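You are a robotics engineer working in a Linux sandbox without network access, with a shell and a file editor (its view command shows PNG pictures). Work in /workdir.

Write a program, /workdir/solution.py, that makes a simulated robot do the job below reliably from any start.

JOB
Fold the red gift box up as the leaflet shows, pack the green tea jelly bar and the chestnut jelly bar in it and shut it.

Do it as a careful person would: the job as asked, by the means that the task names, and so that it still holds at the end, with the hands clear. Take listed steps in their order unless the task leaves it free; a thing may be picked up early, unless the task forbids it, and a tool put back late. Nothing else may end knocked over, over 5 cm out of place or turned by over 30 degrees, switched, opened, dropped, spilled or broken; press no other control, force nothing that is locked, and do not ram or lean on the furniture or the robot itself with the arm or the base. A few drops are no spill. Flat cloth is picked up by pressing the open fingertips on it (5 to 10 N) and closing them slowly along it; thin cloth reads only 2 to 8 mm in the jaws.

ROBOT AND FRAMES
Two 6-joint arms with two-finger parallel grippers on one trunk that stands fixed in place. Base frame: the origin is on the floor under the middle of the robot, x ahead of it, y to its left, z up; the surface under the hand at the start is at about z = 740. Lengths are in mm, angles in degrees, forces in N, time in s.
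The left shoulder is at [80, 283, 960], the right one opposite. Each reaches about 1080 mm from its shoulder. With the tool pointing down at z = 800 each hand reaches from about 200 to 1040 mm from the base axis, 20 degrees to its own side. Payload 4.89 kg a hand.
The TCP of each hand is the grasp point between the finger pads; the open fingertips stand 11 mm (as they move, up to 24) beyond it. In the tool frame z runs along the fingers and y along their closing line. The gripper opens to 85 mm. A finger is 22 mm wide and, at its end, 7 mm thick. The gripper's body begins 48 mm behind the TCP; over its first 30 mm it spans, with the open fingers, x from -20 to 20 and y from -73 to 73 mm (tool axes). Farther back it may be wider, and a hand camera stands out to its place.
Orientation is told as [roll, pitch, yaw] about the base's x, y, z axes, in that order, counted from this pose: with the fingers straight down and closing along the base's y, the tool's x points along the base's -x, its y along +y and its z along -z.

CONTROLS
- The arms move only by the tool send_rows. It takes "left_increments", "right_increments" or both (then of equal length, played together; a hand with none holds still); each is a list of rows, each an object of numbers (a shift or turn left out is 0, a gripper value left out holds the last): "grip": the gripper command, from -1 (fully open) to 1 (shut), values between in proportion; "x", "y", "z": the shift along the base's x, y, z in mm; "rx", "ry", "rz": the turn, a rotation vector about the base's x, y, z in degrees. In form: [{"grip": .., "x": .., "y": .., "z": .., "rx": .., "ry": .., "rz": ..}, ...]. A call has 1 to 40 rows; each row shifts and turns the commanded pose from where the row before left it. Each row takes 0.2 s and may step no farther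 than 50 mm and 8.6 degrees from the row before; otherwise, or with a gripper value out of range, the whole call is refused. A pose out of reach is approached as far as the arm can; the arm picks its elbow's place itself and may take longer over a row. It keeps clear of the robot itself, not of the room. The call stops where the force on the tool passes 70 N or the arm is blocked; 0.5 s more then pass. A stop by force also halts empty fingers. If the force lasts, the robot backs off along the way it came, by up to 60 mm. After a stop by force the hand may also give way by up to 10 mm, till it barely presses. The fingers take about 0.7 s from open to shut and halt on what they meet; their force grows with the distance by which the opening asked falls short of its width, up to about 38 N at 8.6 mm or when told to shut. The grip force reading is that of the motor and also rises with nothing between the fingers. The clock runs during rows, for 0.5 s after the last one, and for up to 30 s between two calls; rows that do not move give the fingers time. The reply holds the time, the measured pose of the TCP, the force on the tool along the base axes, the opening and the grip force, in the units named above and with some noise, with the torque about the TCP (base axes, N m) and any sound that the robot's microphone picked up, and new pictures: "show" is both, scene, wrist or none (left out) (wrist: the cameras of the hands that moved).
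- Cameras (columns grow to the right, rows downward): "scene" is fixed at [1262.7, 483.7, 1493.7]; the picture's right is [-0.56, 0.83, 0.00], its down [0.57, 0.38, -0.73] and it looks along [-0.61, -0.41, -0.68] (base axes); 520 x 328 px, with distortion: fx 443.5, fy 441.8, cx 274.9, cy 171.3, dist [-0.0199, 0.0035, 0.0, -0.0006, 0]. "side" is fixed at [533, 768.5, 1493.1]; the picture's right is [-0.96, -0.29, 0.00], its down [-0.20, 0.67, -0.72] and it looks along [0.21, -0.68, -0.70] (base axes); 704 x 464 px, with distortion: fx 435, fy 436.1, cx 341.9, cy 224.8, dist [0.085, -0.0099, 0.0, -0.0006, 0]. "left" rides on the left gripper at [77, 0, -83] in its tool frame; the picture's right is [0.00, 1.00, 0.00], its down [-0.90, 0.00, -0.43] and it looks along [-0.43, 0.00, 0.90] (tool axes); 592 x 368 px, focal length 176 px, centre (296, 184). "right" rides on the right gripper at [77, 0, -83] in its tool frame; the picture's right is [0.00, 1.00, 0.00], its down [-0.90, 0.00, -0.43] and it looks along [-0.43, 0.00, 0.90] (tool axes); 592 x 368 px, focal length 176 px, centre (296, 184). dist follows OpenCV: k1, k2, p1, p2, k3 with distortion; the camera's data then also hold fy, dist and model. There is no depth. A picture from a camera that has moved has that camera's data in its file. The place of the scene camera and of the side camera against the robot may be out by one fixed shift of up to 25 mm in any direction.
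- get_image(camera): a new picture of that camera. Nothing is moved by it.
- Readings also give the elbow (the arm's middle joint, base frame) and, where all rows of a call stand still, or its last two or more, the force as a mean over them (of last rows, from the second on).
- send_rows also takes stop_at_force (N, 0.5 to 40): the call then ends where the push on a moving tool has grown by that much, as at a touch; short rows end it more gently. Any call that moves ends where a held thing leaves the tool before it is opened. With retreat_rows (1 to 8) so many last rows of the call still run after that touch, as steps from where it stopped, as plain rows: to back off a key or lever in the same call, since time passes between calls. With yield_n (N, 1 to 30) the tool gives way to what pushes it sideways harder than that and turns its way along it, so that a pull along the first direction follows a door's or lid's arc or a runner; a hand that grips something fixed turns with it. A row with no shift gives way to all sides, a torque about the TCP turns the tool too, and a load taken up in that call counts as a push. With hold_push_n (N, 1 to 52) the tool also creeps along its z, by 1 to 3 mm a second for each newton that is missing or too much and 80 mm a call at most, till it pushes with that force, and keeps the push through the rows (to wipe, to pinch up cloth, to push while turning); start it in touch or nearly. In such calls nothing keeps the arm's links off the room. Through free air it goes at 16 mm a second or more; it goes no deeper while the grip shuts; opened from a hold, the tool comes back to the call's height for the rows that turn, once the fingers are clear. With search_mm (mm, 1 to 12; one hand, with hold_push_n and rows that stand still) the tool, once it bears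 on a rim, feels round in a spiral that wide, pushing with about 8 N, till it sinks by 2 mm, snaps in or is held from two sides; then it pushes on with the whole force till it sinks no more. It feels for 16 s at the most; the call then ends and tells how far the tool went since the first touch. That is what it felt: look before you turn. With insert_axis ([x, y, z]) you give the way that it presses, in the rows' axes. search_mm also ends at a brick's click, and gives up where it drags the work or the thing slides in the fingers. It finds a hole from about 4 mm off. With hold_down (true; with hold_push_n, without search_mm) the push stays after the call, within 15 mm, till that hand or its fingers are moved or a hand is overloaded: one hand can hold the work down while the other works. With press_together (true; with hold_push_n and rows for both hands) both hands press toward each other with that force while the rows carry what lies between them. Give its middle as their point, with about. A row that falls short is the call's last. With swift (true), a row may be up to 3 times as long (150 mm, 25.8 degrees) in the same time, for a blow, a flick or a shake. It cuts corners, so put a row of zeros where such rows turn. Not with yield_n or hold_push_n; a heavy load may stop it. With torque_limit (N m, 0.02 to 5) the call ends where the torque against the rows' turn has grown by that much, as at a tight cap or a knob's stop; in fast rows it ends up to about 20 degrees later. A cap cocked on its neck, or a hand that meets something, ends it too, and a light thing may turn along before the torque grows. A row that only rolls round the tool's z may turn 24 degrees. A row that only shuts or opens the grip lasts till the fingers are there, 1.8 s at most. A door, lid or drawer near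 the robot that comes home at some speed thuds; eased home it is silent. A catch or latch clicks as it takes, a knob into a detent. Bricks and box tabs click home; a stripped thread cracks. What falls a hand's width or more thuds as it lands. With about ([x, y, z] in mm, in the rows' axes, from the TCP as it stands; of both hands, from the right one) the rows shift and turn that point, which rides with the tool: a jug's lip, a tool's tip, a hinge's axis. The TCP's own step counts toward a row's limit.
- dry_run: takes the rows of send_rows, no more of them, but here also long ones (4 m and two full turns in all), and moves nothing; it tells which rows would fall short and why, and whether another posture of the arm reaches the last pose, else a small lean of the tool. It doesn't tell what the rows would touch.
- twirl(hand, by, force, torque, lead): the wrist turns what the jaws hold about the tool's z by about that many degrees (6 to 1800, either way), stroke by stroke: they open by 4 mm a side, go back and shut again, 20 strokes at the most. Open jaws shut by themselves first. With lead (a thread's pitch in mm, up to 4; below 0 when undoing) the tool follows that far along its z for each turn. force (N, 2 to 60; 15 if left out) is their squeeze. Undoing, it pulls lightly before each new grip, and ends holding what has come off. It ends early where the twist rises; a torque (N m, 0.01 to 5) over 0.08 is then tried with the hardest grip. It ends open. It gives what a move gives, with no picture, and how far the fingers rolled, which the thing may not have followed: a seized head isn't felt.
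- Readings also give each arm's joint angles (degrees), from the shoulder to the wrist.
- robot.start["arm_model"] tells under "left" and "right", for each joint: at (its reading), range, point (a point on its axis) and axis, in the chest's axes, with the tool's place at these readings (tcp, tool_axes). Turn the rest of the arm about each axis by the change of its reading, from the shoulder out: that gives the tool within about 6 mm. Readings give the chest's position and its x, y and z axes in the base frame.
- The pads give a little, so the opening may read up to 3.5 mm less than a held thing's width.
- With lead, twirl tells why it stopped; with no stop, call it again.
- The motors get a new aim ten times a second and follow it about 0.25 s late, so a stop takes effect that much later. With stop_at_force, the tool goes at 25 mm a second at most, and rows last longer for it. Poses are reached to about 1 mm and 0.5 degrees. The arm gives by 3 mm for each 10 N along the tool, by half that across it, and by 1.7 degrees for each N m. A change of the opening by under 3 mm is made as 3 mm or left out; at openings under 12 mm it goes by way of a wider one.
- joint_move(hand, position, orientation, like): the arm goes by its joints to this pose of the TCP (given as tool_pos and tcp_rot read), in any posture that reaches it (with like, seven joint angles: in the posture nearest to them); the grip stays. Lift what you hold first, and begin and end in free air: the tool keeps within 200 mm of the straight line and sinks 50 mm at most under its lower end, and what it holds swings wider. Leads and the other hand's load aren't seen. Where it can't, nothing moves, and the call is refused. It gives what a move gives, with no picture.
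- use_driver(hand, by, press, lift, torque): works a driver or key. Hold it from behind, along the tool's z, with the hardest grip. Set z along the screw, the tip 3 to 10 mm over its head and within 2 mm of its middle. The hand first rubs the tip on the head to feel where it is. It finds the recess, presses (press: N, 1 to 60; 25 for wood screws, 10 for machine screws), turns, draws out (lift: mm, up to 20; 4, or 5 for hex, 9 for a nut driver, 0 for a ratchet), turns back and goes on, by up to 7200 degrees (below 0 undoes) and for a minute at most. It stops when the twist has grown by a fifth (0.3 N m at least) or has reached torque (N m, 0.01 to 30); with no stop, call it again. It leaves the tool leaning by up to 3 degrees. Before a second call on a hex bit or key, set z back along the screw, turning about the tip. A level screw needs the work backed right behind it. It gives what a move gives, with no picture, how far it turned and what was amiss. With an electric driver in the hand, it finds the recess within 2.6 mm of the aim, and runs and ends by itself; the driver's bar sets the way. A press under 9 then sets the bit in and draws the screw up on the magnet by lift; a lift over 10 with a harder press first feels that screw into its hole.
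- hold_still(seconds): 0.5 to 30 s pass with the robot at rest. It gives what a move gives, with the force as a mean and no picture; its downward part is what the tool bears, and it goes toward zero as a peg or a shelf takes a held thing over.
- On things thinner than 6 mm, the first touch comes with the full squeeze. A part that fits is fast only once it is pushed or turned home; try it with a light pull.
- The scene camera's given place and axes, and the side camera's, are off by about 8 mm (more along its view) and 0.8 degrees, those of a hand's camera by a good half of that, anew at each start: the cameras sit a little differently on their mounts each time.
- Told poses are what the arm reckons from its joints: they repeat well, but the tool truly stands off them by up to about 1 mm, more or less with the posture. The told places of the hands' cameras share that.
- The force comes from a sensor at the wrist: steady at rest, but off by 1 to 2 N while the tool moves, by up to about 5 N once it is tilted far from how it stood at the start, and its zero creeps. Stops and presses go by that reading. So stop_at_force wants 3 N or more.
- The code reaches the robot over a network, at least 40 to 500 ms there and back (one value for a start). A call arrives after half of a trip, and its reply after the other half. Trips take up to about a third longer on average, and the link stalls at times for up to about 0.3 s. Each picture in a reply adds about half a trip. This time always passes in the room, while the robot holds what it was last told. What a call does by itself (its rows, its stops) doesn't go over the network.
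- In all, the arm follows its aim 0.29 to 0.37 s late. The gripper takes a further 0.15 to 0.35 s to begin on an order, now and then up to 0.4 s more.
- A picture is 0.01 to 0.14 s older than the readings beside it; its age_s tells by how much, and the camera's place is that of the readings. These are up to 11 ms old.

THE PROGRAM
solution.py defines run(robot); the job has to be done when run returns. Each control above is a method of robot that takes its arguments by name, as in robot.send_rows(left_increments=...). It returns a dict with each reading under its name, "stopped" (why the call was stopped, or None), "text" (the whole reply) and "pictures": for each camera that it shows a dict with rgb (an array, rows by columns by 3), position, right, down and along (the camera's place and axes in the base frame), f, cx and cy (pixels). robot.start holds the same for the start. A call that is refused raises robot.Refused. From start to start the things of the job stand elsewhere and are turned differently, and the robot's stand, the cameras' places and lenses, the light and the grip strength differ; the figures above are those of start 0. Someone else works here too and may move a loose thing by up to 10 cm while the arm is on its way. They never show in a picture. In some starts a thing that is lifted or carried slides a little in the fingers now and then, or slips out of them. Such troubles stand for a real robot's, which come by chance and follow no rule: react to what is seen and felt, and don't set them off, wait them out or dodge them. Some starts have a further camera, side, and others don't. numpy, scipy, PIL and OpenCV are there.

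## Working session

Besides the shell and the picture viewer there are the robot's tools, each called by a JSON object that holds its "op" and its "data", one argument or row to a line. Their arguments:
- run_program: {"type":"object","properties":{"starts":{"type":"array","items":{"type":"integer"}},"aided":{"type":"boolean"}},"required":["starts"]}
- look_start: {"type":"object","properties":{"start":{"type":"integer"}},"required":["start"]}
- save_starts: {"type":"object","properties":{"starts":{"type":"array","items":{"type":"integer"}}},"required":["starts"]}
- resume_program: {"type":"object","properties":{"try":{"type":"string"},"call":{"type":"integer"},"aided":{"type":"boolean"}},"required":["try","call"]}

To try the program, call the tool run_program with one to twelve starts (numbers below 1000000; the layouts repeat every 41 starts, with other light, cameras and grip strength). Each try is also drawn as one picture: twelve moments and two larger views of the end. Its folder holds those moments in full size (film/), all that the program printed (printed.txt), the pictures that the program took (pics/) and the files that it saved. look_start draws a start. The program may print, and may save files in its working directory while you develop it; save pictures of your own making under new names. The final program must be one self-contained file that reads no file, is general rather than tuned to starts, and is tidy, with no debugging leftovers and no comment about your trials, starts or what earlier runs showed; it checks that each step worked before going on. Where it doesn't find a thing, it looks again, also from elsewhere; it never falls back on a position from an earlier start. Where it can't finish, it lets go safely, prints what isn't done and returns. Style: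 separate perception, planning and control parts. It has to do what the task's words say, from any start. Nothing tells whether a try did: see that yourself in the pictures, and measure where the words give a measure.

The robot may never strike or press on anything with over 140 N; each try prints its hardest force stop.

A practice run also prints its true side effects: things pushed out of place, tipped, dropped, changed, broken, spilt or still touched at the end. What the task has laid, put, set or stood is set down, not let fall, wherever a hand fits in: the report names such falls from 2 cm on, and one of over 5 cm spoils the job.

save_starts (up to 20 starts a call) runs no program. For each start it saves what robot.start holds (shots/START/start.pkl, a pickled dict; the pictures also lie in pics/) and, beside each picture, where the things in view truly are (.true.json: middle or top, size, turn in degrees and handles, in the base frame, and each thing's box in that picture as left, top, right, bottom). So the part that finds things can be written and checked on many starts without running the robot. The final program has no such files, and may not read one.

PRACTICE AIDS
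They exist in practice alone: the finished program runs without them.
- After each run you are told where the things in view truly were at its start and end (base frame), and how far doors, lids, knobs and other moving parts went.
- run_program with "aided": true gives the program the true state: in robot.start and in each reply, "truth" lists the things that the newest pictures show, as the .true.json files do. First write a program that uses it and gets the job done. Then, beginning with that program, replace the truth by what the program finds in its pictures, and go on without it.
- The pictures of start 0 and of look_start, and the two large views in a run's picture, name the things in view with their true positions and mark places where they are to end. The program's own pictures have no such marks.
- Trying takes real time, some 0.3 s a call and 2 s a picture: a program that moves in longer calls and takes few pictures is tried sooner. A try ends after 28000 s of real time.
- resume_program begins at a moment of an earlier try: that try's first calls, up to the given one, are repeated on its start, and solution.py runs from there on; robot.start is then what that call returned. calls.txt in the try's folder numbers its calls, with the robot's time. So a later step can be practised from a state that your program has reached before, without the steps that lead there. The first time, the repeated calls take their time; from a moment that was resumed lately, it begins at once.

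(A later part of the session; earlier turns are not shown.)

{"op": "run_program", "data": {
  "starts": [23,25,31,8,16,34],
  "aided": true
}}

```text
start 23: the program ran to its end; ended at 381 s after 196 calls; force stops 0; side effects: none; picture: runs/047_start23/film.png
truly, at the start (base frame, mm): red gift box middle [588.0, -44.0, 741.0], turned 21.0 degrees; green tea jelly bar middle [537.0, 356.0, 751.0], turned 33.0 degrees; red gift box inside top [588.0, -43.0, 742.0], turned 21.0 degrees; chestnut jelly bar middle [690.0, -316.0, 751.0], turned -154.0 degrees; red gift box inner wall middle [640.0, -182.0, 741.0], turned to -0.0 degrees (shut 90.0, open 0.0); red gift box left front ear middle [511.0, -171.0, 741.0], turned to -0.0 degrees (shut 90.0, open 0.0); red gift box wall top middle [630.0, -156.0, 741.0], turned to -0.0 degrees (shut 90.0, open 0.0); red gift box front wall middle [620.0, -129.0, 741.0], turned to -0.0 degrees (shut 90.0, open 0.0); red gift box lid flap middle [496.0, 200.0, 741.0], turned to -0.0 degrees (shut 90.0, open 0.0); red gift box right lid wing middle [625.0, 163.0, 741.0], turned to 0.0 degrees (shut 90.0, open 0.0); red gift box left side middle [478.0, -86.0, 741.0], turned to -0.0 degrees (shut 90.0, open 0.0); red gift box lid middle [525.0, 122.0, 741.0], turned to 0.0 degrees (shut 90.0, open 0.0); red gift box right front ear middle [730.0, -89.0, 741.0], turned to -0.0 degrees (shut 90.0, open 0.0); red gift box right back ear middle [666.0, 81.0, 741.0], turned to 0.0 degrees (shut 90.0, open 0.0); red gift box back wall middle [556.0, 41.0, 741.0], turned to -0.0 degrees (shut 90.0, open 0.0); red gift box left lid wing middle [424.0, 87.0, 741.0], turned to 0.0 degrees (shut 90.0, open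 0.0)
truly, at the end (base frame, mm): red gift box middle [466.0, 60.0, 741.0], turned -94.0 degrees; green tea jelly bar middle [523.0, 388.0, 751.0], turned 90.0 degrees; red gift box inside top [468.0, 60.0, 742.0], turned -94.0 degrees; chestnut jelly bar middle [690.0, -316.0, 751.0], turned -154.0 degrees; red gift box right back ear middle [524.0, -11.0, 770.0], turned to 88.6 degrees (shut 90.0, open 0.0); red gift box left back ear middle [533.0, 122.0, 770.0], turned to 89.6 degrees (shut 90.0, open 0.0); red gift box left side middle [473.0, 154.0, 767.0], turned to 82.9 degrees (shut 90.0, open 0.0); red gift box right side middle [460.0, -34.0, 767.0], turned to 82.6 degrees (shut 90.0, open 0.0); red gift box left front ear middle [409.0, 130.0, 770.0], turned to 90.6 degrees (shut 90.0, open 0.0); red gift box right front ear middle [399.0, 0.0, 770.0], turned to 88.9 degrees (shut 90.0, open 0.0); red gift box right lid wing middle [639.0, -60.0, 741.0], turned to 0.4 degrees (shut 90.0, open 0.0); red gift box back wall middle [557.0, 54.0, 741.0], turned to 0.1 degrees (shut 90.0, open 0.0); red gift box left lid wing middle [655.0, 154.0, 741.0], turned to 0.5 degrees (shut 90.0, open 0.0); red gift box lid middle [644.0, 48.0, 741.0], turned to -0.1 degrees (shut 90.0, open 0.0); red gift box front wall middle [376.0, 67.0, 741.0], turned to -0.0 degrees (shut 90.0, open 0.0); red gift box wall top middle [348.0, 69.0, 741.0], turned to 0.2 degrees (shut 90.0, open 0.0)
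truly, parts that move: red gift box inner wall turns from 90 (shut) to 0 (open) degrees: -0 at the start, -0 to 0.2 on the way, 0.1 at the end; red gift box left front ear turns from 90 (shut) to 0 (open) degrees: -0 at the start, -33.4 to 139.9 on the way, 90.6 at the end; red gift box wall top turns from 90 (shut) to 0 (open) degrees: -0 at the start, -0 to 1.3 on the way, 0.2 at the end; red gift box front wall turns from 90 (shut) to 0 (open) degrees: -0 at the start, -0.1 to -0 on the way, -0 at the end; red gift box lid flap turns from 90 (shut) to 0 (open) degrees: -0 at the start, -0 to -0 on the way, 0 at the end; red gift box right lid wing turns from 90 (shut) to 0 (open) degrees: 0 at the start, 0 to 0.5 on the way, 0.4 at the end; red gift box left side turns from 90 (shut) to 0 (open) degrees: -0 at the start, -0 to 87.2 on the way, 82.9 at the end; red gift box lid turns from 90 (shut) to 0 (open) degrees: 0 at the start, -0.1 to 0.1 on the way, -0.1 at the end
Backing off: the edge did not come up
Backing off: the edge did not come up
Backing off: the edge did not come up
FAILED 6 fold the front wall over and lock its tabs it did not work in several tries call 196

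start 25: the program ran to its end; ended at 535 s after 253 calls; force stops 0; side effects: none; picture: runs/047_start25/film.png
truly, at the start (base frame, mm): red gift box middle [749.0, -32.0, 741.0], turned 96.0 degrees; green tea jelly bar middle [897.0, 218.0, 751.0], turned 148.0 degrees; red gift box inside top [747.0, -32.0, 742.0], turned 96.0 degrees; chestnut jelly bar middle [660.0, -280.0, 751.0], turned 87.0 degrees; red gift box left lid wing middle [580.0, -158.0, 741.0], turned to 0.0 degrees (shut 90.0, open 0.0); red gift box left back ear middle [671.0, -158.0, 741.0], turned to 0.0 degrees (shut 90.0, open 0.0); red gift box left side middle [761.0, -149.0, 741.0], turned to -0.0 degrees (shut 90.0, open 0.0); red gift box lid middle [572.0, -51.0, 741.0], turned to -0.0 degrees (shut 90.0, open 0.0); red gift box back wall middle [658.0, -42.0, 741.0], turned to -0.0 degrees (shut 90.0, open 0.0); red gift box lid flap middle [489.0, -60.0, 741.0], turned to -0.0 degrees (shut 90.0, open 0.0); red gift box left front ear middle [852.0, -139.0, 741.0], turned to -0.0 degrees (shut 90.0, open 0.0)
truly, at the end (base frame, mm): red gift box middle [592.0, 40.0, 741.0], turned -89.0 degrees; green tea jelly bar middle [892.0, 320.0, 751.0], turned -90.0 degrees; red gift box inside top [593.0, 40.0, 742.0], turned -89.0 degrees; chestnut jelly bar middle [656.0, -376.0, 751.0], turned 90.0 degrees; red gift box left back ear middle [654.0, 105.0, 767.0], turned to 88.4 degrees (shut 90.0, open 0.0); red gift box right back ear middle [655.0, -23.0, 767.0], turned to 88.0 degrees (shut 90.0, open 0.0); red gift box left side middle [591.0, 132.0, 767.0], turned to 89.0 degrees (shut 90.0, open 0.0); red gift box right side middle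 [592.0, -51.0, 767.0], turned to 89.0 degrees (shut 90.0, open 0.0); red gift box right front ear middle [530.0, -22.0, 767.0], turned to 89.6 degrees (shut 90.0, open 0.0); red gift box left front ear middle [529.0, 102.0, 767.0], turned to 89.6 degrees (shut 90.0, open 0.0); red gift box wall top middle [529.0, 40.0, 793.0], turned to 86.0 degrees (shut 90.0, open 0.0); red gift box left lid wing middle [772.0, 131.0, 761.0], turned to 86.7 degrees (shut 90.0, open 0.0); red gift box right lid wing middle [773.0, -46.0, 761.0], turned to 86.8 degrees (shut 90.0, open 0.0); red gift box back wall middle [682.0, 41.0, 741.0], turned to -0.1 degrees (shut 90.0, open 0.0); red gift box inner wall middle [532.0, 40.0, 768.0], turned to 93.2 degrees (shut 90.0, open 0.0); red gift box front wall middle [527.0, 40.0, 767.0], turned to 89.5 degrees (shut 90.0, open 0.0)
truly, parts that move: red gift box left lid wing turns from 90 (shut) to 0 (open) degrees: 0 at the start, 0 to 86.9 on the way, 86.7 at the end; red gift box left back ear turns from 90 (shut) to 0 (open) degrees: 0 at the start, -32.4 to 89.1 on the way, 88.4 at the end; red gift box left side turns from 90 (shut) to 0 (open) degrees: -0 at the start, -0 to 89.2 on the way, 89 at the end; red gift box lid turns from 90 (shut) to 0 (open) degrees: -0 at the start, -0.2 to 0.2 on the way, 0.1 at the end; red gift box back wall turns from 90 (shut) to 0 (open) degrees: -0 at the start, -0.1 to 0.3 on the way, -0.1 at the end; red gift box lid flap turns from 90 (shut) to 0 (open) degrees: -0 at the start, -0 to 0.6 on the way, 0.5 at the end; red gift box left front ear turns from 90 (shut) to 0 (open) degrees: -0 at the start, -32 to 141.1 on the way, 89.6 at the end; red gift box right lid wing turns from 90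 (shut) to 0 (open) degrees: 0 at the start, 0 to 86.9 on the way, 86.8 at the end
Backing off: the arm cannot get there: row 2 (row 2: joint 3 at its end (1 is at the shoulder); short by 28.0 mm and 0.0 degrees)
Backing off: the arm cannot get there: row 2 (row 2: joint 3 at its end (1 is at the shoulder); short by 23.0 mm and 0.0 degrees)
Backing off: the arm cannot get there: row 2 (row 2: joint 3 at its end (1 is at the shoulder); short by 23.0 mm and 0.0 degrees)
FAILED 9 crease the flap it did not work in several tries call 253

start 31: the program ran to its end; ended at 656 s after 339 calls; force stops 0; side effects: none; picture: runs/047_start31/film.png
truly, at the start (base frame, mm): red gift box middle [682.0, 48.0, 741.0], turned 47.0 degrees; green tea jelly bar middle [771.0, 240.0, 751.0], turned 146.0 degrees; red gift box inside top [681.0, 49.0, 742.0], turned 47.0 degrees; chestnut jelly bar middle [747.0, -274.0, 751.0], turned 178.0 degrees; red gift box right lid wing middle [623.0, 250.0, 741.0], turned to 0.0 degrees (shut 90.0, open 0.0); red gift box lid flap middle [491.0, 226.0, 741.0], turned to -0.0 degrees (shut 90.0, open 0.0); red gift box lid middle [552.0, 169.0, 741.0], turned to 0.0 degrees (shut 90.0, open 0.0); red gift box right back ear middle [696.0, 195.0, 741.0], turned to 0.0 degrees (shut 90.0, open 0.0); red gift box back wall middle [616.0, 110.0, 741.0], turned to -0.0 degrees (shut 90.0, open 0.0); red gift box right side middle [762.0, 134.0, 741.0], turned to -0.0 degrees (shut 90.0, open 0.0); red gift box left lid wing middle [476.0, 93.0, 741.0], turned to 0.0 degrees (shut 90.0, open 0.0); red gift box left front ear middle [669.0, -100.0, 741.0], turned to -0.0 degrees (shut 90.0, open 0.0); red gift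 box left side middle [602.0, -37.0, 741.0], turned to -0.0 degrees (shut 90.0, open 0.0); red gift box left back ear middle [536.0, 24.0, 741.0], turned to 0.0 degrees (shut 90.0, open 0.0); red gift box right front ear middle [828.0, 71.0, 741.0], turned to -0.0 degrees (shut 90.0, open 0.0); red gift box front wall middle [748.0, -14.0, 741.0], turned to -0.0 degrees (shut 90.0, open 0.0)
truly, at the end (base frame, mm): red gift box middle [521.0, 16.0, 741.0], turned -125.0 degrees; green tea jelly bar middle [542.0, 44.0, 753.0], turned 56.0 degrees; red gift box inside top [522.0, 16.0, 742.0], turned -125.0 degrees; chestnut jelly bar middle [502.0, -12.0, 753.0], turned 55.0 degrees; red gift box left lid wing middle [574.0, 87.0, 772.0], turned to 88.0 degrees (shut 90.0, open 0.0); red gift box left side middle [574.0, 91.0, 767.0], turned to 89.4 degrees (shut 90.0, open 0.0); red gift box left front ear middle [506.0, 103.0, 767.0], turned to 89.6 degrees (shut 90.0, open 0.0); red gift box right back ear middle [535.0, -72.0, 767.0], turned to 89.6 degrees (shut 90.0, open 0.0); red gift box wall top middle [470.0, 53.0, 793.0], turned to 85.6 degrees (shut 90.0, open 0.0); red gift box lid middle [526.0, 13.0, 792.0], turned to 93.3 degrees (shut 90.0, open 0.0); red gift box left back ear middle [609.0, 32.0, 767.0], turned to 89.6 degrees (shut 90.0, open 0.0); red gift box back wall middle [575.0, -22.0, 767.0], turned to 87.8 degrees (shut 90.0, open 0.0); red gift box right lid wing middle [472.0, -57.0, 772.0], turned to 88.0 degrees (shut 90.0, open 0.0); red gift box right side middle [468.0, -58.0, 767.0], turned to 89.4 degrees (shut 90.0, open 0.0); red gift box lid flap middle [475.0, 49.0, 769.0], turned to 86.6 degrees (shut 90.0, open 0.0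); red gift box inner wall middle [473.0, 51.0, 768.0], turned to 93.6 degrees (shut 90.0, open 0.0)
truly, parts that move: red gift box right lid wing turns from 90 (shut) to 0 (open) degrees: 0 at the start, 0 to 90.3 on the way, 88 at the end; red gift box lid flap turns from 90 (shut) to 0 (open) degrees: -0 at the start, -0 to 104.6 on the way, 86.6 at the end; red gift box lid turns from 90 (shut) to 0 (open) degrees: 0 at the start, -1.4 to 93.3 on the way, 93.3 at the end; red gift box right back ear turns from 90 (shut) to 0 (open) degrees: 0 at the start, -34.1 to 100.2 on the way, 89.6 at the end; red gift box back wall turns from 90 (shut) to 0 (open) degrees: -0 at the start, -0.1 to 90.7 on the way, 87.8 at the end; red gift box right side turns from 90 (shut) to 0 (open) degrees: -0 at the start, -0 to 89.4 on the way, 89.4 at the end; red gift box left lid wing turns from 90 (shut) to 0 (open) degrees: 0 at the start, 0 to 88 on the way, 88 at the end; red gift box left front ear turns from 90 (shut) to 0 (open) degrees: -0 at the start, -32.3 to 139.6 on the way, 89.6 at the end
Backing off: the fingers came down on something at the green tea jelly bar
The lid met something on its way down.

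start 8: the program ran to its end; ended at 566 s after 279 calls; force stops 0; side effects: none; picture: runs/047_start8/film.png
truly, at the start (base frame, mm): red gift box middle [569.0, -59.0, 741.0], turned -92.0 degrees; green tea jelly bar middle [668.0, 280.0, 751.0], turned -47.0 degrees; red gift box inside top [570.0, -59.0, 742.0], turned -92.0 degrees; chestnut jelly bar middle [671.0, -312.0, 751.0], turned 141.0 degrees; red gift box right back ear middle [655.0, -179.0, 741.0], turned to 0.0 degrees (shut 90.0, open 0.0); red gift box right side middle [565.0, -176.0, 741.0], turned to -0.0 degrees (shut 90.0, open 0.0); red gift box left side middle [572.0, 58.0, 741.0], turned to -0.0 degrees (shut 90.0, open 0.0); red gift box left back ear middle [662.0, 55.0, 741.0], turned to 0.0 degrees (shut 90.0, open 0.0); red gift box right lid wing middle [746.0, -172.0, 741.0], turned to 0.0 degrees (shut 90.0, open 0.0); red gift box left front ear middle [481.0, 60.0, 741.0], turned to -0.0 degrees (shut 90.0, open 0.0); red gift box right front ear middle [474.0, -173.0, 741.0], turned to -0.0 degrees (shut 90.0, open 0.0); red gift box left lid wing middle [753.0, 42.0, 741.0], turned to 0.0 degrees (shut 90.0, open 0.0); red gift box back wall middle [659.0, -62.0, 741.0], turned to -0.0 degrees (shut 90.0, open 0.0); red gift box lid middle [746.0, -65.0, 741.0], turned to 0.0 degrees (shut 90.0, open 0.0); red gift box front wall middle [478.0, -57.0, 741.0], turned to -0.0 degrees (shut 90.0, open 0.0); red gift box wall top middle [450.0, -56.0, 741.0], turned to -0.0 degrees (shut 90.0, open 0.0)
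truly, at the end (base frame, mm): red gift box middle [523.0, 14.0, 741.0], turned -127.0 degrees; green tea jelly bar middle [544.0, 43.0, 753.0], turned -125.0 degrees; red gift box inside top [524.0, 13.0, 742.0], turned -127.0 degrees; chestnut jelly bar middle [503.0, -13.0, 753.0], turned 54.0 degrees; red gift box left lid wing middle [578.0, 83.0, 773.0], turned to 88.0 degrees (shut 90.0, open 0.0); red gift box left side middle [578.0, 87.0, 767.0], turned to 89.3 degrees (shut 90.0, open 0.0); red gift box left front ear middle [510.0, 101.0, 767.0], turned to 89.6 degrees (shut 90.0, open 0.0); red gift box wall top middle [473.0, 51.0, 793.0], turned to 86.8 degrees (shut 90.0, open 0.0); red gift box right back ear middle [535.0, -75.0, 767.0], turned to 89.8 degrees (shut 90.0, open 0.0); red gift box lid middle [527.0, 10.0, 792.0], turned to 92.7 degrees (shut 90.0, open 0.0); red gift box right lid wing middle [472.0, -59.0, 773.0], turned to 88.0 degrees (shut 90.0, open 0.0); red gift box right side middle [469.0, -60.0, 767.0], turned to 89.3 degrees (shut 90.0, open 0.0); red gift box lid flap middle [478.0, 47.0, 769.0], turned to 87.2 degrees (shut 90.0, open 0.0); red gift box back wall middle [576.0, -26.0, 767.0], turned to 87.9 degrees (shut 90.0, open 0.0); red gift box left back ear middle [611.0, 27.0, 767.0], turned to 89.8 degrees (shut 90.0, open 0.0); red gift box inner wall middle [475.0, 49.0, 768.0], turned to 92.4 degrees (shut 90.0, open 0.0)
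truly, parts that move: red gift box right back ear turns from 90 (shut) to 0 (open) degrees: 0 at the start, -34.5 to 100.8 on the way, 89.8 at the end; red gift box right side turns from 90 (shut) to 0 (open) degrees: -0 at the start, -0 to 91.5 on the way, 89.3 at the end; red gift box left side turns from 90 (shut) to 0 (open) degrees: -0 at the start, -0 to 89.3 on the way, 89.3 at the end; red gift box left back ear turns from 90 (shut) to 0 (open) degrees: 0 at the start, -33.8 to 100.8 on the way, 89.8 at the end; red gift box right lid wing turns from 90 (shut) to 0 (open) degrees: 0 at the start, 0 to 90.1 on the way, 88 at the end; red gift box left front ear turns from 90 (shut) to 0 (open) degrees: -0 at the start, -32.3 to 139.2 on the way, 89.6 at the end; red gift box right front ear turns from 90 (shut) to 0 (open) degrees: -0 at the start, -32.5 to 140.3 on the way, 89.6 at the end; red gift box left lid wing turns from 90 (shut) to 0 (open) degrees: 0 at the start, 0 to 88 on the way, 88 at the end
The lid met something on its way down.

start 16: the program ran to its end; ended at 570 s after 289 calls; force stops 2, the hardest at 70 N; side effects: none; picture: runs/047_start16/film.png
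truly, at the start (base frame, mm): red gift box middle [652.0, -103.0, 741.0], turned 175.0 degrees; green tea jelly bar middle [778.0, 272.0, 751.0], turned -6.0 degrees; red gift box inside top [652.0, -104.0, 742.0], turned 175.0 degrees; chestnut jelly bar middle [565.0, -388.0, 753.0], turned -122.0 degrees; red gift box lid middle [636.0, -280.0, 741.0], turned to 0.0 degrees (shut 90.0, open 0.0); red gift box lid flap middle [628.0, -363.0, 741.0], turned to -0.1 degrees (shut 90.0, open 0.0); red gift box back wall middle [644.0, -194.0, 741.0], turned to -0.0 degrees (shut 90.0, open 0.0); red gift box left lid wing middle [742.0, -294.0, 741.0], turned to 0.0 degrees (shut 90.0, open 0.0); red gift box right lid wing middle [529.0, -274.0, 741.0], turned to 0.0 degrees (shut 90.0, open 0.0); red gift box left back ear middle [760.0, -204.0, 741.0], turned to 0.0 degrees (shut 90.0, open 0.0); red gift box right back ear middle [528.0, -182.0, 741.0], turned to 0.0 degrees (shut 90.0, open 0.0); red gift box left side middle [769.0, -114.0, 741.0], turned to -0.0 degrees (shut 90.0, open 0.0); red gift box right side middle [536.0, -92.0, 741.0], turned to 0.0 degrees (shut 90.0, open 0.0); red gift box front wall middle [661.0, -13.0, 741.0], turned to -0.0 degrees (shut 90.0, open 0.0); red gift box left front ear middle [777.0, -23.0, 741.0], turned to -0.0 degrees (shut 90.0, open 0.0); red gift box right front ear middle [545.0, -1.0, 741.0], turned to 0.0 degrees (shut 90.0, open 0.0)
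truly, at the end (base frame, mm): red gift box middle [519.0, 13.0, 741.0], turned -120.0 degrees; green tea jelly bar middle [533.0, 46.0, 753.0], turned 61.0 degrees; red gift box inside top [520.0, 12.0, 742.0], turned -120.0 degrees; chestnut jelly bar middle [501.0, -16.0, 753.0], turned -120.0 degrees; red gift box lid flap middle [611.0, -41.0, 918.0], turned to 45.1 degrees (shut 90.0, open 0.0); red gift box right lid wing middle [553.0, -109.0, 846.0], turned to 86.9 degrees (shut 90.0, open 0.0); red gift box lid middle [614.0, -42.0, 840.0], turned to 32.9 degrees (shut 90.0, open 0.0); red gift box left lid wing middle [642.0, 44.0, 846.0], turned to 87.0 degrees (shut 90.0, open 0.0); red gift box wall top middle [465.0, 44.0, 793.0], turned to 86.3 degrees (shut 90.0, open 0.0); red gift box left side middle [565.0, 92.0, 767.0], turned to 89.1 degrees (shut 90.0, open 0.0); red gift box left front ear middle [496.0, 98.0, 767.0], turned to 89.6 degrees (shut 90.0, open 0.0); red gift box right back ear middle [541.0, -73.0, 767.0], turned to 90.1 degrees (shut 90.0, open 0.0); red gift box right side middle [473.0, -66.0, 767.0], turned to 89.1 degrees (shut 90.0, open 0.0); red gift box inner wall middle [467.0, 43.0, 768.0], turned to 92.9 degrees (shut 90.0, open 0.0); red gift box front wall middle [463.0, 45.0, 767.0], turned to 89.5 degrees (shut 90.0, open 0.0); red gift box left back ear middle [605.0, 37.0, 767.0], turned to 90.6 degrees (shut 90.0, open 0.0)
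truly, parts that move: red gift box lid turns from 90 (shut) to 0 (open) degrees: 0 at the start, -1.4 to 67.8 on the way, 32.9 at the end; red gift box lid flap turns from 90 (shut) to 0 (open) degrees: -0.1 at the start, -0.2 to 76.3 on the way, 45.1 at the end; red gift box back wall turns from 90 (shut) to 0 (open) degrees: -0 at the start, -0.1 to 90.8 on the way, 47.7 at the end; red gift box left lid wing turns from 90 (shut) to 0 (open) degrees: 0 at the start, 0 to 87.4 on the way, 87 at the end; red gift box right lid wing turns from 90 (shut) to 0 (open) degrees: 0 at the start, 0 to 90.1 on the way, 86.9 at the end; red gift box left back ear turns from 90 (shut) to 0 (open) degrees: 0 at the start, -32.4 to 102.4 on the way, 90.6 at the end; red gift box right back ear turns from 90 (shut) to 0 (open) degrees: 0 at the start, -32 to 102 on the way, 90.1 at the end; red gift box left side turns from 90 (shut) to 0 (open) degrees: -0 at the start, -0 to 90.3 on the way, 89.1 at the end
The lid met something on its way down.
Backing off: the arm met something: stopped in row 19 (right hand): the force on the tool passed its limit at 70 N (the readings are from after the stop); the commanded pose is now the measured one
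Backing off: the arm met something: stopped in row 19 (right hand): the force on the tool passed its limit at 70 N (the readings are from after the stop); the commanded pose is now the measured one
FAILED 13 shut the lid it did not work in several tries call 289

start 34: the program ran to its end; ended at 496 s after 234 calls; force stops 0; side effects: none; picture: runs/047_start34/film.png
truly, at the start (base frame, mm): red gift box middle [768.0, 172.0, 741.0], turned -125.0 degrees; green tea jelly bar middle [861.0, 371.0, 751.0], turned 119.0 degrees; red gift box inside top [769.0, 171.0, 742.0], turned -125.0 degrees; chestnut jelly bar middle [855.0, -308.0, 751.0], turned 139.0 degrees; red gift box inner wall middle [648.0, 257.0, 741.0], turned to -0.0 degrees (shut 90.0, open 0.0); red gift box wall top middle [671.0, 241.0, 741.0], turned to -0.0 degrees (shut 90.0, open 0.0); red gift box front wall middle [694.0, 224.0, 741.0], turned to -0.0 degrees (shut 90.0, open 0.0); red gift box right front ear middle [626.0, 129.0, 741.0], turned to -0.0 degrees (shut 90.0, open 0.0); red gift box left front ear middle [761.0, 320.0, 741.0], turned to -0.0 degrees (shut 90.0, open 0.0); red gift box right back ear middle [775.0, 25.0, 741.0], turned to 0.0 degrees (shut 90.0, open 0.0); red gift box right side middle [701.0, 76.0, 741.0], turned to -0.0 degrees (shut 90.0, open 0.0); red gift box right lid wing middle [855.0, -20.0, 741.0], turned to 0.0 degrees (shut 90.0, open 0.0); red gift box left side middle [836.0, 268.0, 741.0], turned to -0.0 degrees (shut 90.0, open 0.0); red gift box back wall middle [843.0, 120.0, 741.0], turned to -0.0 degrees (shut 90.0, open 0.0)
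truly, at the end (base frame, mm): red gift box middle [598.0, 4.0, 741.0], turned -89.0 degrees; green tea jelly bar middle [861.0, 371.0, 751.0], turned 119.0 degrees; red gift box inside top [599.0, 4.0, 742.0], turned -89.0 degrees; chestnut jelly bar middle [855.0, -308.0, 751.0], turned 139.0 degrees; red gift box right back ear middle [662.0, -59.0, 767.0], turned to 88.5 degrees (shut 90.0, open 0.0); red gift box left back ear middle [658.0, 69.0, 767.0], turned to 90.1 degrees (shut 90.0, open 0.0); red gift box right side middle [599.0, -88.0, 767.0], turned to 89.1 degrees (shut 90.0, open 0.0); red gift box left side middle [596.0, 95.0, 767.0], turned to 89.1 degrees (shut 90.0, open 0.0); red gift box wall top middle [535.0, 2.0, 793.0], turned to 87.0 degrees (shut 90.0, open 0.0); red gift box left front ear middle [534.0, 64.0, 767.0], turned to 89.6 degrees (shut 90.0, open 0.0); red gift box left lid wing middle [777.0, 96.0, 761.0], turned to 86.9 degrees (shut 90.0, open 0.0); red gift box right lid wing middle [780.0, -81.0, 761.0], turned to 86.8 degrees (shut 90.0, open 0.0); red gift box inner wall middle [538.0, 2.0, 768.0], turned to 92.2 degrees (shut 90.0, open 0.0); red gift box back wall middle [688.0, 6.0, 741.0], turned to -0.1 degrees (shut 90.0, open 0.0); red gift box front wall middle [533.0, 2.0, 767.0], turned to 89.5 degrees (shut 90.0, open 0.0); red gift box lid middle [775.0, 7.0, 741.0], turned to 0.1 degrees (shut 90.0, open 0.0)
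truly, parts that move: red gift box inner wall turns from 90 (shut) to 0 (open) degrees: -0 at the start, -0 to 127.6 on the way, 92.2 at the end; red gift box wall top turns from 90 (shut) to 0 (open) degrees: -0 at the start, -0 to 88.6 on the way, 87 at the end; red gift box front wall turns from 90 (shut) to 0 (open) degrees: -0 at the start, -0.1 to 91.5 on the way, 89.5 at the end; red gift box right front ear turns from 90 (shut) to 0 (open) degrees: -0 at the start, -24.6 to 138.5 on the way, 89.6 at the end; red gift box left front ear turns from 90 (shut) to 0 (open) degrees: -0 at the start, -24.7 to 140.8 on the way, 89.6 at the end; red gift box right back ear turns from 90 (shut) to 0 (open) degrees: 0 at the start, -24.5 to 89.2 on the way, 88.5 at the end; red gift box right side turns from 90 (shut) to 0 (open) degrees: -0 at the start, -0 to 89.2 on the way, 89.1 at the end; red gift box right lid wing turns from 90 (shut) to 0 (open) degrees: 0 at the start, 0 to 86.8 on the way, 86.8 at the end
Backing off: the arm cannot get there: row 2 (row 2: joint 3 at its end (1 is at the shoulder); short by 6.0 mm and 0.0 degrees)
Backing off: the arm cannot get there: row 2 (row 2: joint 3 at its end (1 is at the shoulder); short by 6.0 mm and 0.0 degrees)
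Backing off: the arm cannot get there: row 2 (row 2: joint 3 at its end (1 is at the shoulder); short by 7.0 mm and 0.0 degrees)
FAILED 9 crease the flap it did not work in several tries call 234
```

```bash
cd /workdir; for s in 8 31 16; do echo "#### $s"; awk '/== 13/{f=1} f' runs/047_start$s/log.txt | grep -v get_image | cut -c1-215 | head -24; done
```

```text
#### 8
== 13 shut the lid after call 242 t=487.6
243 t=491.9 l[14] [584.6, 120.3, 976.0] F[-0.2, 0.5, -0.5] g0.0/19.6 r[14] [585.1, -123.4, 975.6] F[-0.2, -0.2, 0.0] g0.0/19.6 
  look245 [564.5  -1.2] -91.2 a=0.97 err[-0.5 -0.2] -0.2 
246 t=496.7 l[17] [464.0, -59.5, 786.4] F[0.3, 0.4, 1.5] g0.0/19.8 r[17] [714.9, -154.6, 762.1] F[-0.8, -0.5, 0.1] g0.0/19.2 
247 t=497.9 l[2] [478.9, -59.3, 786.6] F[-0.2, 0.4, 0.6] g0.0/19.2 (r F[-0.9, -0.7, 0.3]) 
248 t=503.7 (l F[-4.2, 0.1, 1.5]) r[25] [618.0, -91.2, 835.5] F[1.6, -0.8, 0.3] g0.0/19.1 
249 t=505.6 l[5] [419.4, -58.1, 922.0] F[0.2, 0.5, 0.1] g0.0/19.6 (r F[0.3, -1.4, 0.9]) 
250 t=507.3 (l F[0.3, 0.6, 0.4]) r[4] [582.9, -90.7, 846.7] F[0.1, -1.1, -0.5] g0.0/19.3 
251 t=509.1 l[5] [477.8, 12.1, 876.1] F[-0.3, 0.2, 1.0] g0.0/19.8 (r F[-0.4, -0.6, -0.2]) 
252 t=511.3 l[7] [505.0, 10.8, 846.1] F[-2.2, -0.1, 1.6] g0.0/19.5 (r F[1.8, -1.4, 2.6]) 
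253 t=513.3 l[6] [494.8, 10.7, 822.0] F[0.3, 0.2, 0.6] g0.0/19.5 r[6] [542.3, -90.5, 836.4] F[0.3, -0.9, 0.7] g0.0/19.5 
254 t=515.1 l[5] [476.8, 98.4, 913.0] F[-0.4, -0.2, -0.5] g0.0/19.6 (r F[-0.1, -1.0, 0.0]) 
255 t=518.3 (l F[-0.1, 0.1, -1.0]) r[12] [537.4, -89.5, 814.9] F[0.0, 0.1, 2.5] g0.0/18.8 stopped in row 12 (right hand): F
256 t=520.3 (l F[-0.1, -0.2, -1.0]) r[6] [537.2, -90.0, 904.0] F[-0.7, -0.5, -0.6] g0.0/18.9 
257 t=523.9 l[14] [584.8, 120.4, 976.5] F[0.0, -0.2, -0.2] g0.0/19.2 r[14] [584.4, -123.3, 975.2] F[-0.2, -0.5, 0.2] g0.0/19.4 
  look259 [520.8  19.2] -121.4 a=0.58 err[-0.2  0.2] -0.4 BW=12/48 LID=80/34 FL=9/45
  look259 [520.9  19.2] -121.3 a=0.61 err[-0.1  0.2] -0.3 BW=66/48 LID=5/34 FL=71/45
260 t=527.0 l[4] [538.0, 131.0, 975.6] F[-0.2, 0.0, 0.2] g0.0/19.5 r[4] [537.8, -113.1, 975.8] F[0.0, 0.0, -0.1] g0.0/19.6 
  look262 [520.9  19.5] -121.2 a=0.64 err[-0.1  0.5] -0.2 
263 t=532.8 l[19] [405.0, 19.3, 786.5] F[0.2, 0.4, 1.2] g0.0/19.5 r[19] [549.1, -174.4, 819.2] F[-1.2, -1.0, -0.4] g0.0/19.5 
264 t=534.0 l[2] [417.5, 12.3, 786.6] F[-0.4, 0.6, 0.8] g0.0/19.9 (r F[-1.0, -0.8, -0.2]) 
265 t=539.8 (l F[-0.2, 0.3, 0.6]) r[25] [521.6, -85.1, 835.6] F[0.1, -1.6, -0.3] g0.0/19.1 
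266 t=541.7 l[5] [365.8, 43.3, 921.3] F[0.1, 0.4, 0.0] g0.0/19.7 (r F[-0.5, -1.7, -0.5]) 
267 t=543.3 (l F[-0.1, 0.2, 0.4]) r[4] [491.2, -66.7, 846.7] F[-0.3, -1.4, -0.3] g0.0/19.2 
#### 31
== 13 shut the lid after call 302 t=581.2
303 t=585.3 l[14] [586.0, 121.8, 975.5] F[2.7, -1.0, -1.0] g0.0/21.4 r[14] [586.1, -121.5, 975.6] F[-0.2, 1.1, 0.2] g0.0/31.6 
  look305 [563.3   0.9] -90.0 a=0.96 err[-1.7 -1.1] -0.0 
306 t=589.9 l[17] [463.9, -58.1, 787.1] F[0.5, -1.2, 1.9] g0.0/21.4 r[17] [717.7, -149.6, 765.6] F[0.1, 1.3, 0.0] g0.0/31.9 
307 t=591.0 l[2] [478.7, -59.7, 786.4] F[0.2, -1.3, 1.6] g0.0/21.5 (r F[0.1, 1.5, -0.1]) 
308 t=596.7 (l F[-3.0, -1.8, 3.7]) r[25] [618.9, -88.5, 835.7] F[1.9, 1.7, -0.8] g0.0/31.5 
309 t=598.5 l[5] [417.8, -59.3, 920.9] F[0.2, -1.2, 1.4] g0.0/21.5 (r F[1.9, -0.6, 1.1]) 
310 t=600.0 (l F[0.8, -1.7, 1.4]) r[4] [583.1, -88.4, 846.7] F[1.3, 1.3, -0.5] g0.0/31.1 
311 t=601.7 l[5] [475.6, 11.6, 875.5] F[1.7, -1.8, 1.3] g0.0/21.1 (r F[0.4, 1.5, 0.0]) 
312 t=603.8 l[7] [503.3, 12.5, 845.8] F[0.6, -0.8, 1.1] g0.0/21.3 (r F[2.4, 1.0, 2.3]) 
313 t=605.8 l[6] [493.6, 11.9, 822.5] F[1.6, -1.2, 0.4] g0.0/21.5 r[6] [543.0, -88.5, 835.9] F[1.8, 0.5, 1.2] g0.0/31.5 
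314 t=607.5 l[5] [472.9, 99.1, 912.1] F[1.6, -1.0, -1.4] g0.0/21.5 (r F[1.1, 1.0, 0.1]) 
315 t=610.6 (l F[1.5, -0.7, -1.6]) r[12] [538.0, -88.1, 815.0] F[0.4, 1.6, 2.2] g0.0/31.5 stopped in row 12 (right hand): F
316 t=612.5 (l F[1.7, -0.7, -1.4]) r[6] [538.3, -88.2, 904.0] F[0.5, 0.4, -0.9] g0.0/31.4 
317 t=616.0 l[14] [583.1, 122.6, 975.9] F[2.1, -0.6, -1.3] g0.0/20.8 r[14] [583.7, -121.8, 975.2] F[-0.3, 0.0, -0.5] g0.0/31.5 
  look319 [518.1  21.2] -120.9 a=0.58 err[-0.9 -0.8] 0.1 BW=12/48 LID=80/33 FL=10/45
  look319 [518.2  21.2] -120.8 a=0.63 err[-0.8 -0.8] 0.2 BW=65/48 LID=6/33 FL=61/45
320 t=618.9 l[4] [535.2, 133.0, 975.5] F[2.4, -1.0, -1.4] g0.0/21.5 r[4] [535.4, -110.9, 975.6] F[-0.1, 0.5, 0.3] g0.0/31.1 
  look322 [518.3  21.4] -120.9 a=0.60 err[-0.7 -0.6] 0.1 
323 t=624.5 l[19] [402.3, 21.6, 787.0] F[1.8, -1.9, 1.1] g0.0/20.9 r[19] [549.1, -172.5, 817.7] F[1.7, 2.3, 0.0] g0.0/31.1 
324 t=625.6 l[2] [415.1, 13.4, 786.4] F[1.8, -0.9, 0.7] g0.0/21.3 (r F[1.7, 1.7, -0.4]) 
325 t=631.3 (l F[1.4, -1.2, 1.0]) r[25] [519.9, -83.2, 834.7] F[1.5, 1.5, -0.5] g0.0/31.5 
326 t=633.1 l[5] [363.3, 43.8, 921.3] F[1.8, -1.5, 1.1] g0.0/21.2 (r F[1.5, 1.2, -1.0]) 
327 t=634.6 (l F[1.9, -1.5, 1.0]) r[4] [489.5, -65.0, 846.8] F[2.1, 1.4, -0.2] g0.0/31.8 
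#### 16
== 13 shut the lid after call 256 t=502.2
257 t=505.9 l[13] [585.3, 121.4, 975.7] F[0.1, -0.5, -1.2] g0.0/27.8 r[13] [585.3, -122.6, 976.1] F[-0.1, -1.5, 2.1] g0.0/28.0 
  look259 [565.6  -0.8] -87.8 a=0.93 err[-1.4 -0.8] 0.2 
260 t=510.3 l[16] [468.7, -64.4, 787.1] F[1.8, 0.9, -0.7] g0.0/28.0 r[16] [725.3, -145.9, 762.4] F[-2.0, -2.7, 3.5] g0.0/28.4 
261 t=511.5 l[2] [483.2, -64.2, 786.3] F[1.5, 0.8, -0.7] g0.0/28.4 (r F[-1.9, -2.7, 3.4]) 
262 t=517.3 (l F[-1.6, 0.7, -0.7]) r[25] [624.1, -87.4, 835.1] F[0.7, -2.8, 3.2] g0.0/28.1 
263 t=519.0 l[5] [422.9, -66.9, 921.4] F[1.8, 0.8, -1.4] g0.0/27.8 (r F[-0.6, -3.4, 4.6]) 
264 t=520.6 (l F[1.8, 0.7, -1.3]) r[4] [589.2, -88.7, 846.1] F[-0.9, -3.8, 3.3] g0.0/27.6 
265 t=522.4 l[5] [477.4, 7.0, 876.3] F[1.0, 0.3, -1.5] g0.0/28.7 (r F[-1.4, -3.2, 3.3]) 
266 t=524.5 l[7] [505.5, 7.5, 846.0] F[-0.6, 0.4, -0.5] g0.0/28.2 (r F[0.6, -3.4, 5.8]) 
267 t=526.5 l[6] [494.9, 7.6, 821.3] F[1.2, 0.9, -2.2] g0.0/28.2 r[6] [549.9, -90.5, 838.1] F[2.0, -4.2, 10.0] g0.0/26.9 
268 t=528.3 l[5] [471.2, 93.1, 912.9] F[-0.1, -0.7, -1.4] g0.0/28.2 (r F[-1.7, -3.5, 3.0]) 
269 t=531.3 (l F[-0.2, -0.8, -1.0]) r[12] [543.6, -90.1, 814.2] F[-0.8, -2.6, 5.8] g0.0/27.7 stopped in row 12 (right hand): F
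270 t=533.3 (l F[0.0, -1.1, -1.2]) r[6] [543.6, -89.5, 903.4] F[-1.6, -2.8, 2.8] g0.0/27.2 
271 t=536.9 l[14] [584.7, 121.4, 976.5] F[-0.6, -0.9, -1.7] g0.0/27.9 r[14] [585.9, -122.4, 976.0] F[-0.2, -0.9, 2.0] g0.0/28.4 
  look273 [517.3  12.9] -120.4 a=0.58 err[-1.7 -0.1] -0.4 BW=12/48 LID=80/33 FL=10/45
  look273 [517.3  12.8] -120.4 a=0.59 err[-1.7 -0.2] -0.4 BW=63/48 LID=5/33 FL=71/45
274 t=539.9 l[4] [534.3, 124.8, 976.5] F[0.0, -1.0, -1.8] g0.0/28.3 r[4] [534.3, -119.0, 975.9] F[0.3, -1.2, 2.0] g0.0/27.5 
  look276 [517.6  12.5] -120.5 a=0.61 err[-1.4 -0.5] -0.5 
277 t=545.2 l[19] [401.4, 11.6, 786.3] F[1.5, 0.2, -1.6] g0.0/28.3 r[19] [574.3, -194.0, 762.3] F[-1.3, -3.6, 4.8] g0.0/27.9 stops so far: 1, the hardest at 70 N | stopped in row 19 (right hand): the force on the to
278 t=549.0 l[13] [401.2, 11.2, 930.1] F[1.6, 0.2, -1.9] g12.1/0.1 r[13] [574.0, -194.5, 930.7] F[-1.2, -3.5, 3.8] g12.1/0.0 stops so far: 1, the hardest at 70 N
279 t=553.0 l[16] [534.7, 125.2, 976.7] F[-0.6, -0.8, -1.0] g0.0/27.7 r[16] [535.1, -119.8, 976.0] F[-0.1, -1.6, 1.6] g0.0/28.2 stops so far: 1, the hardest at 70 N
  look281 none BW=89/48 LID=91/33 FL=88/45
  look281 [517.4  12.5] -120.5 a=0.61 err[-1.6 -0.5] -0.5 BW=14/48 LID=77/33 FL=-1/45
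```

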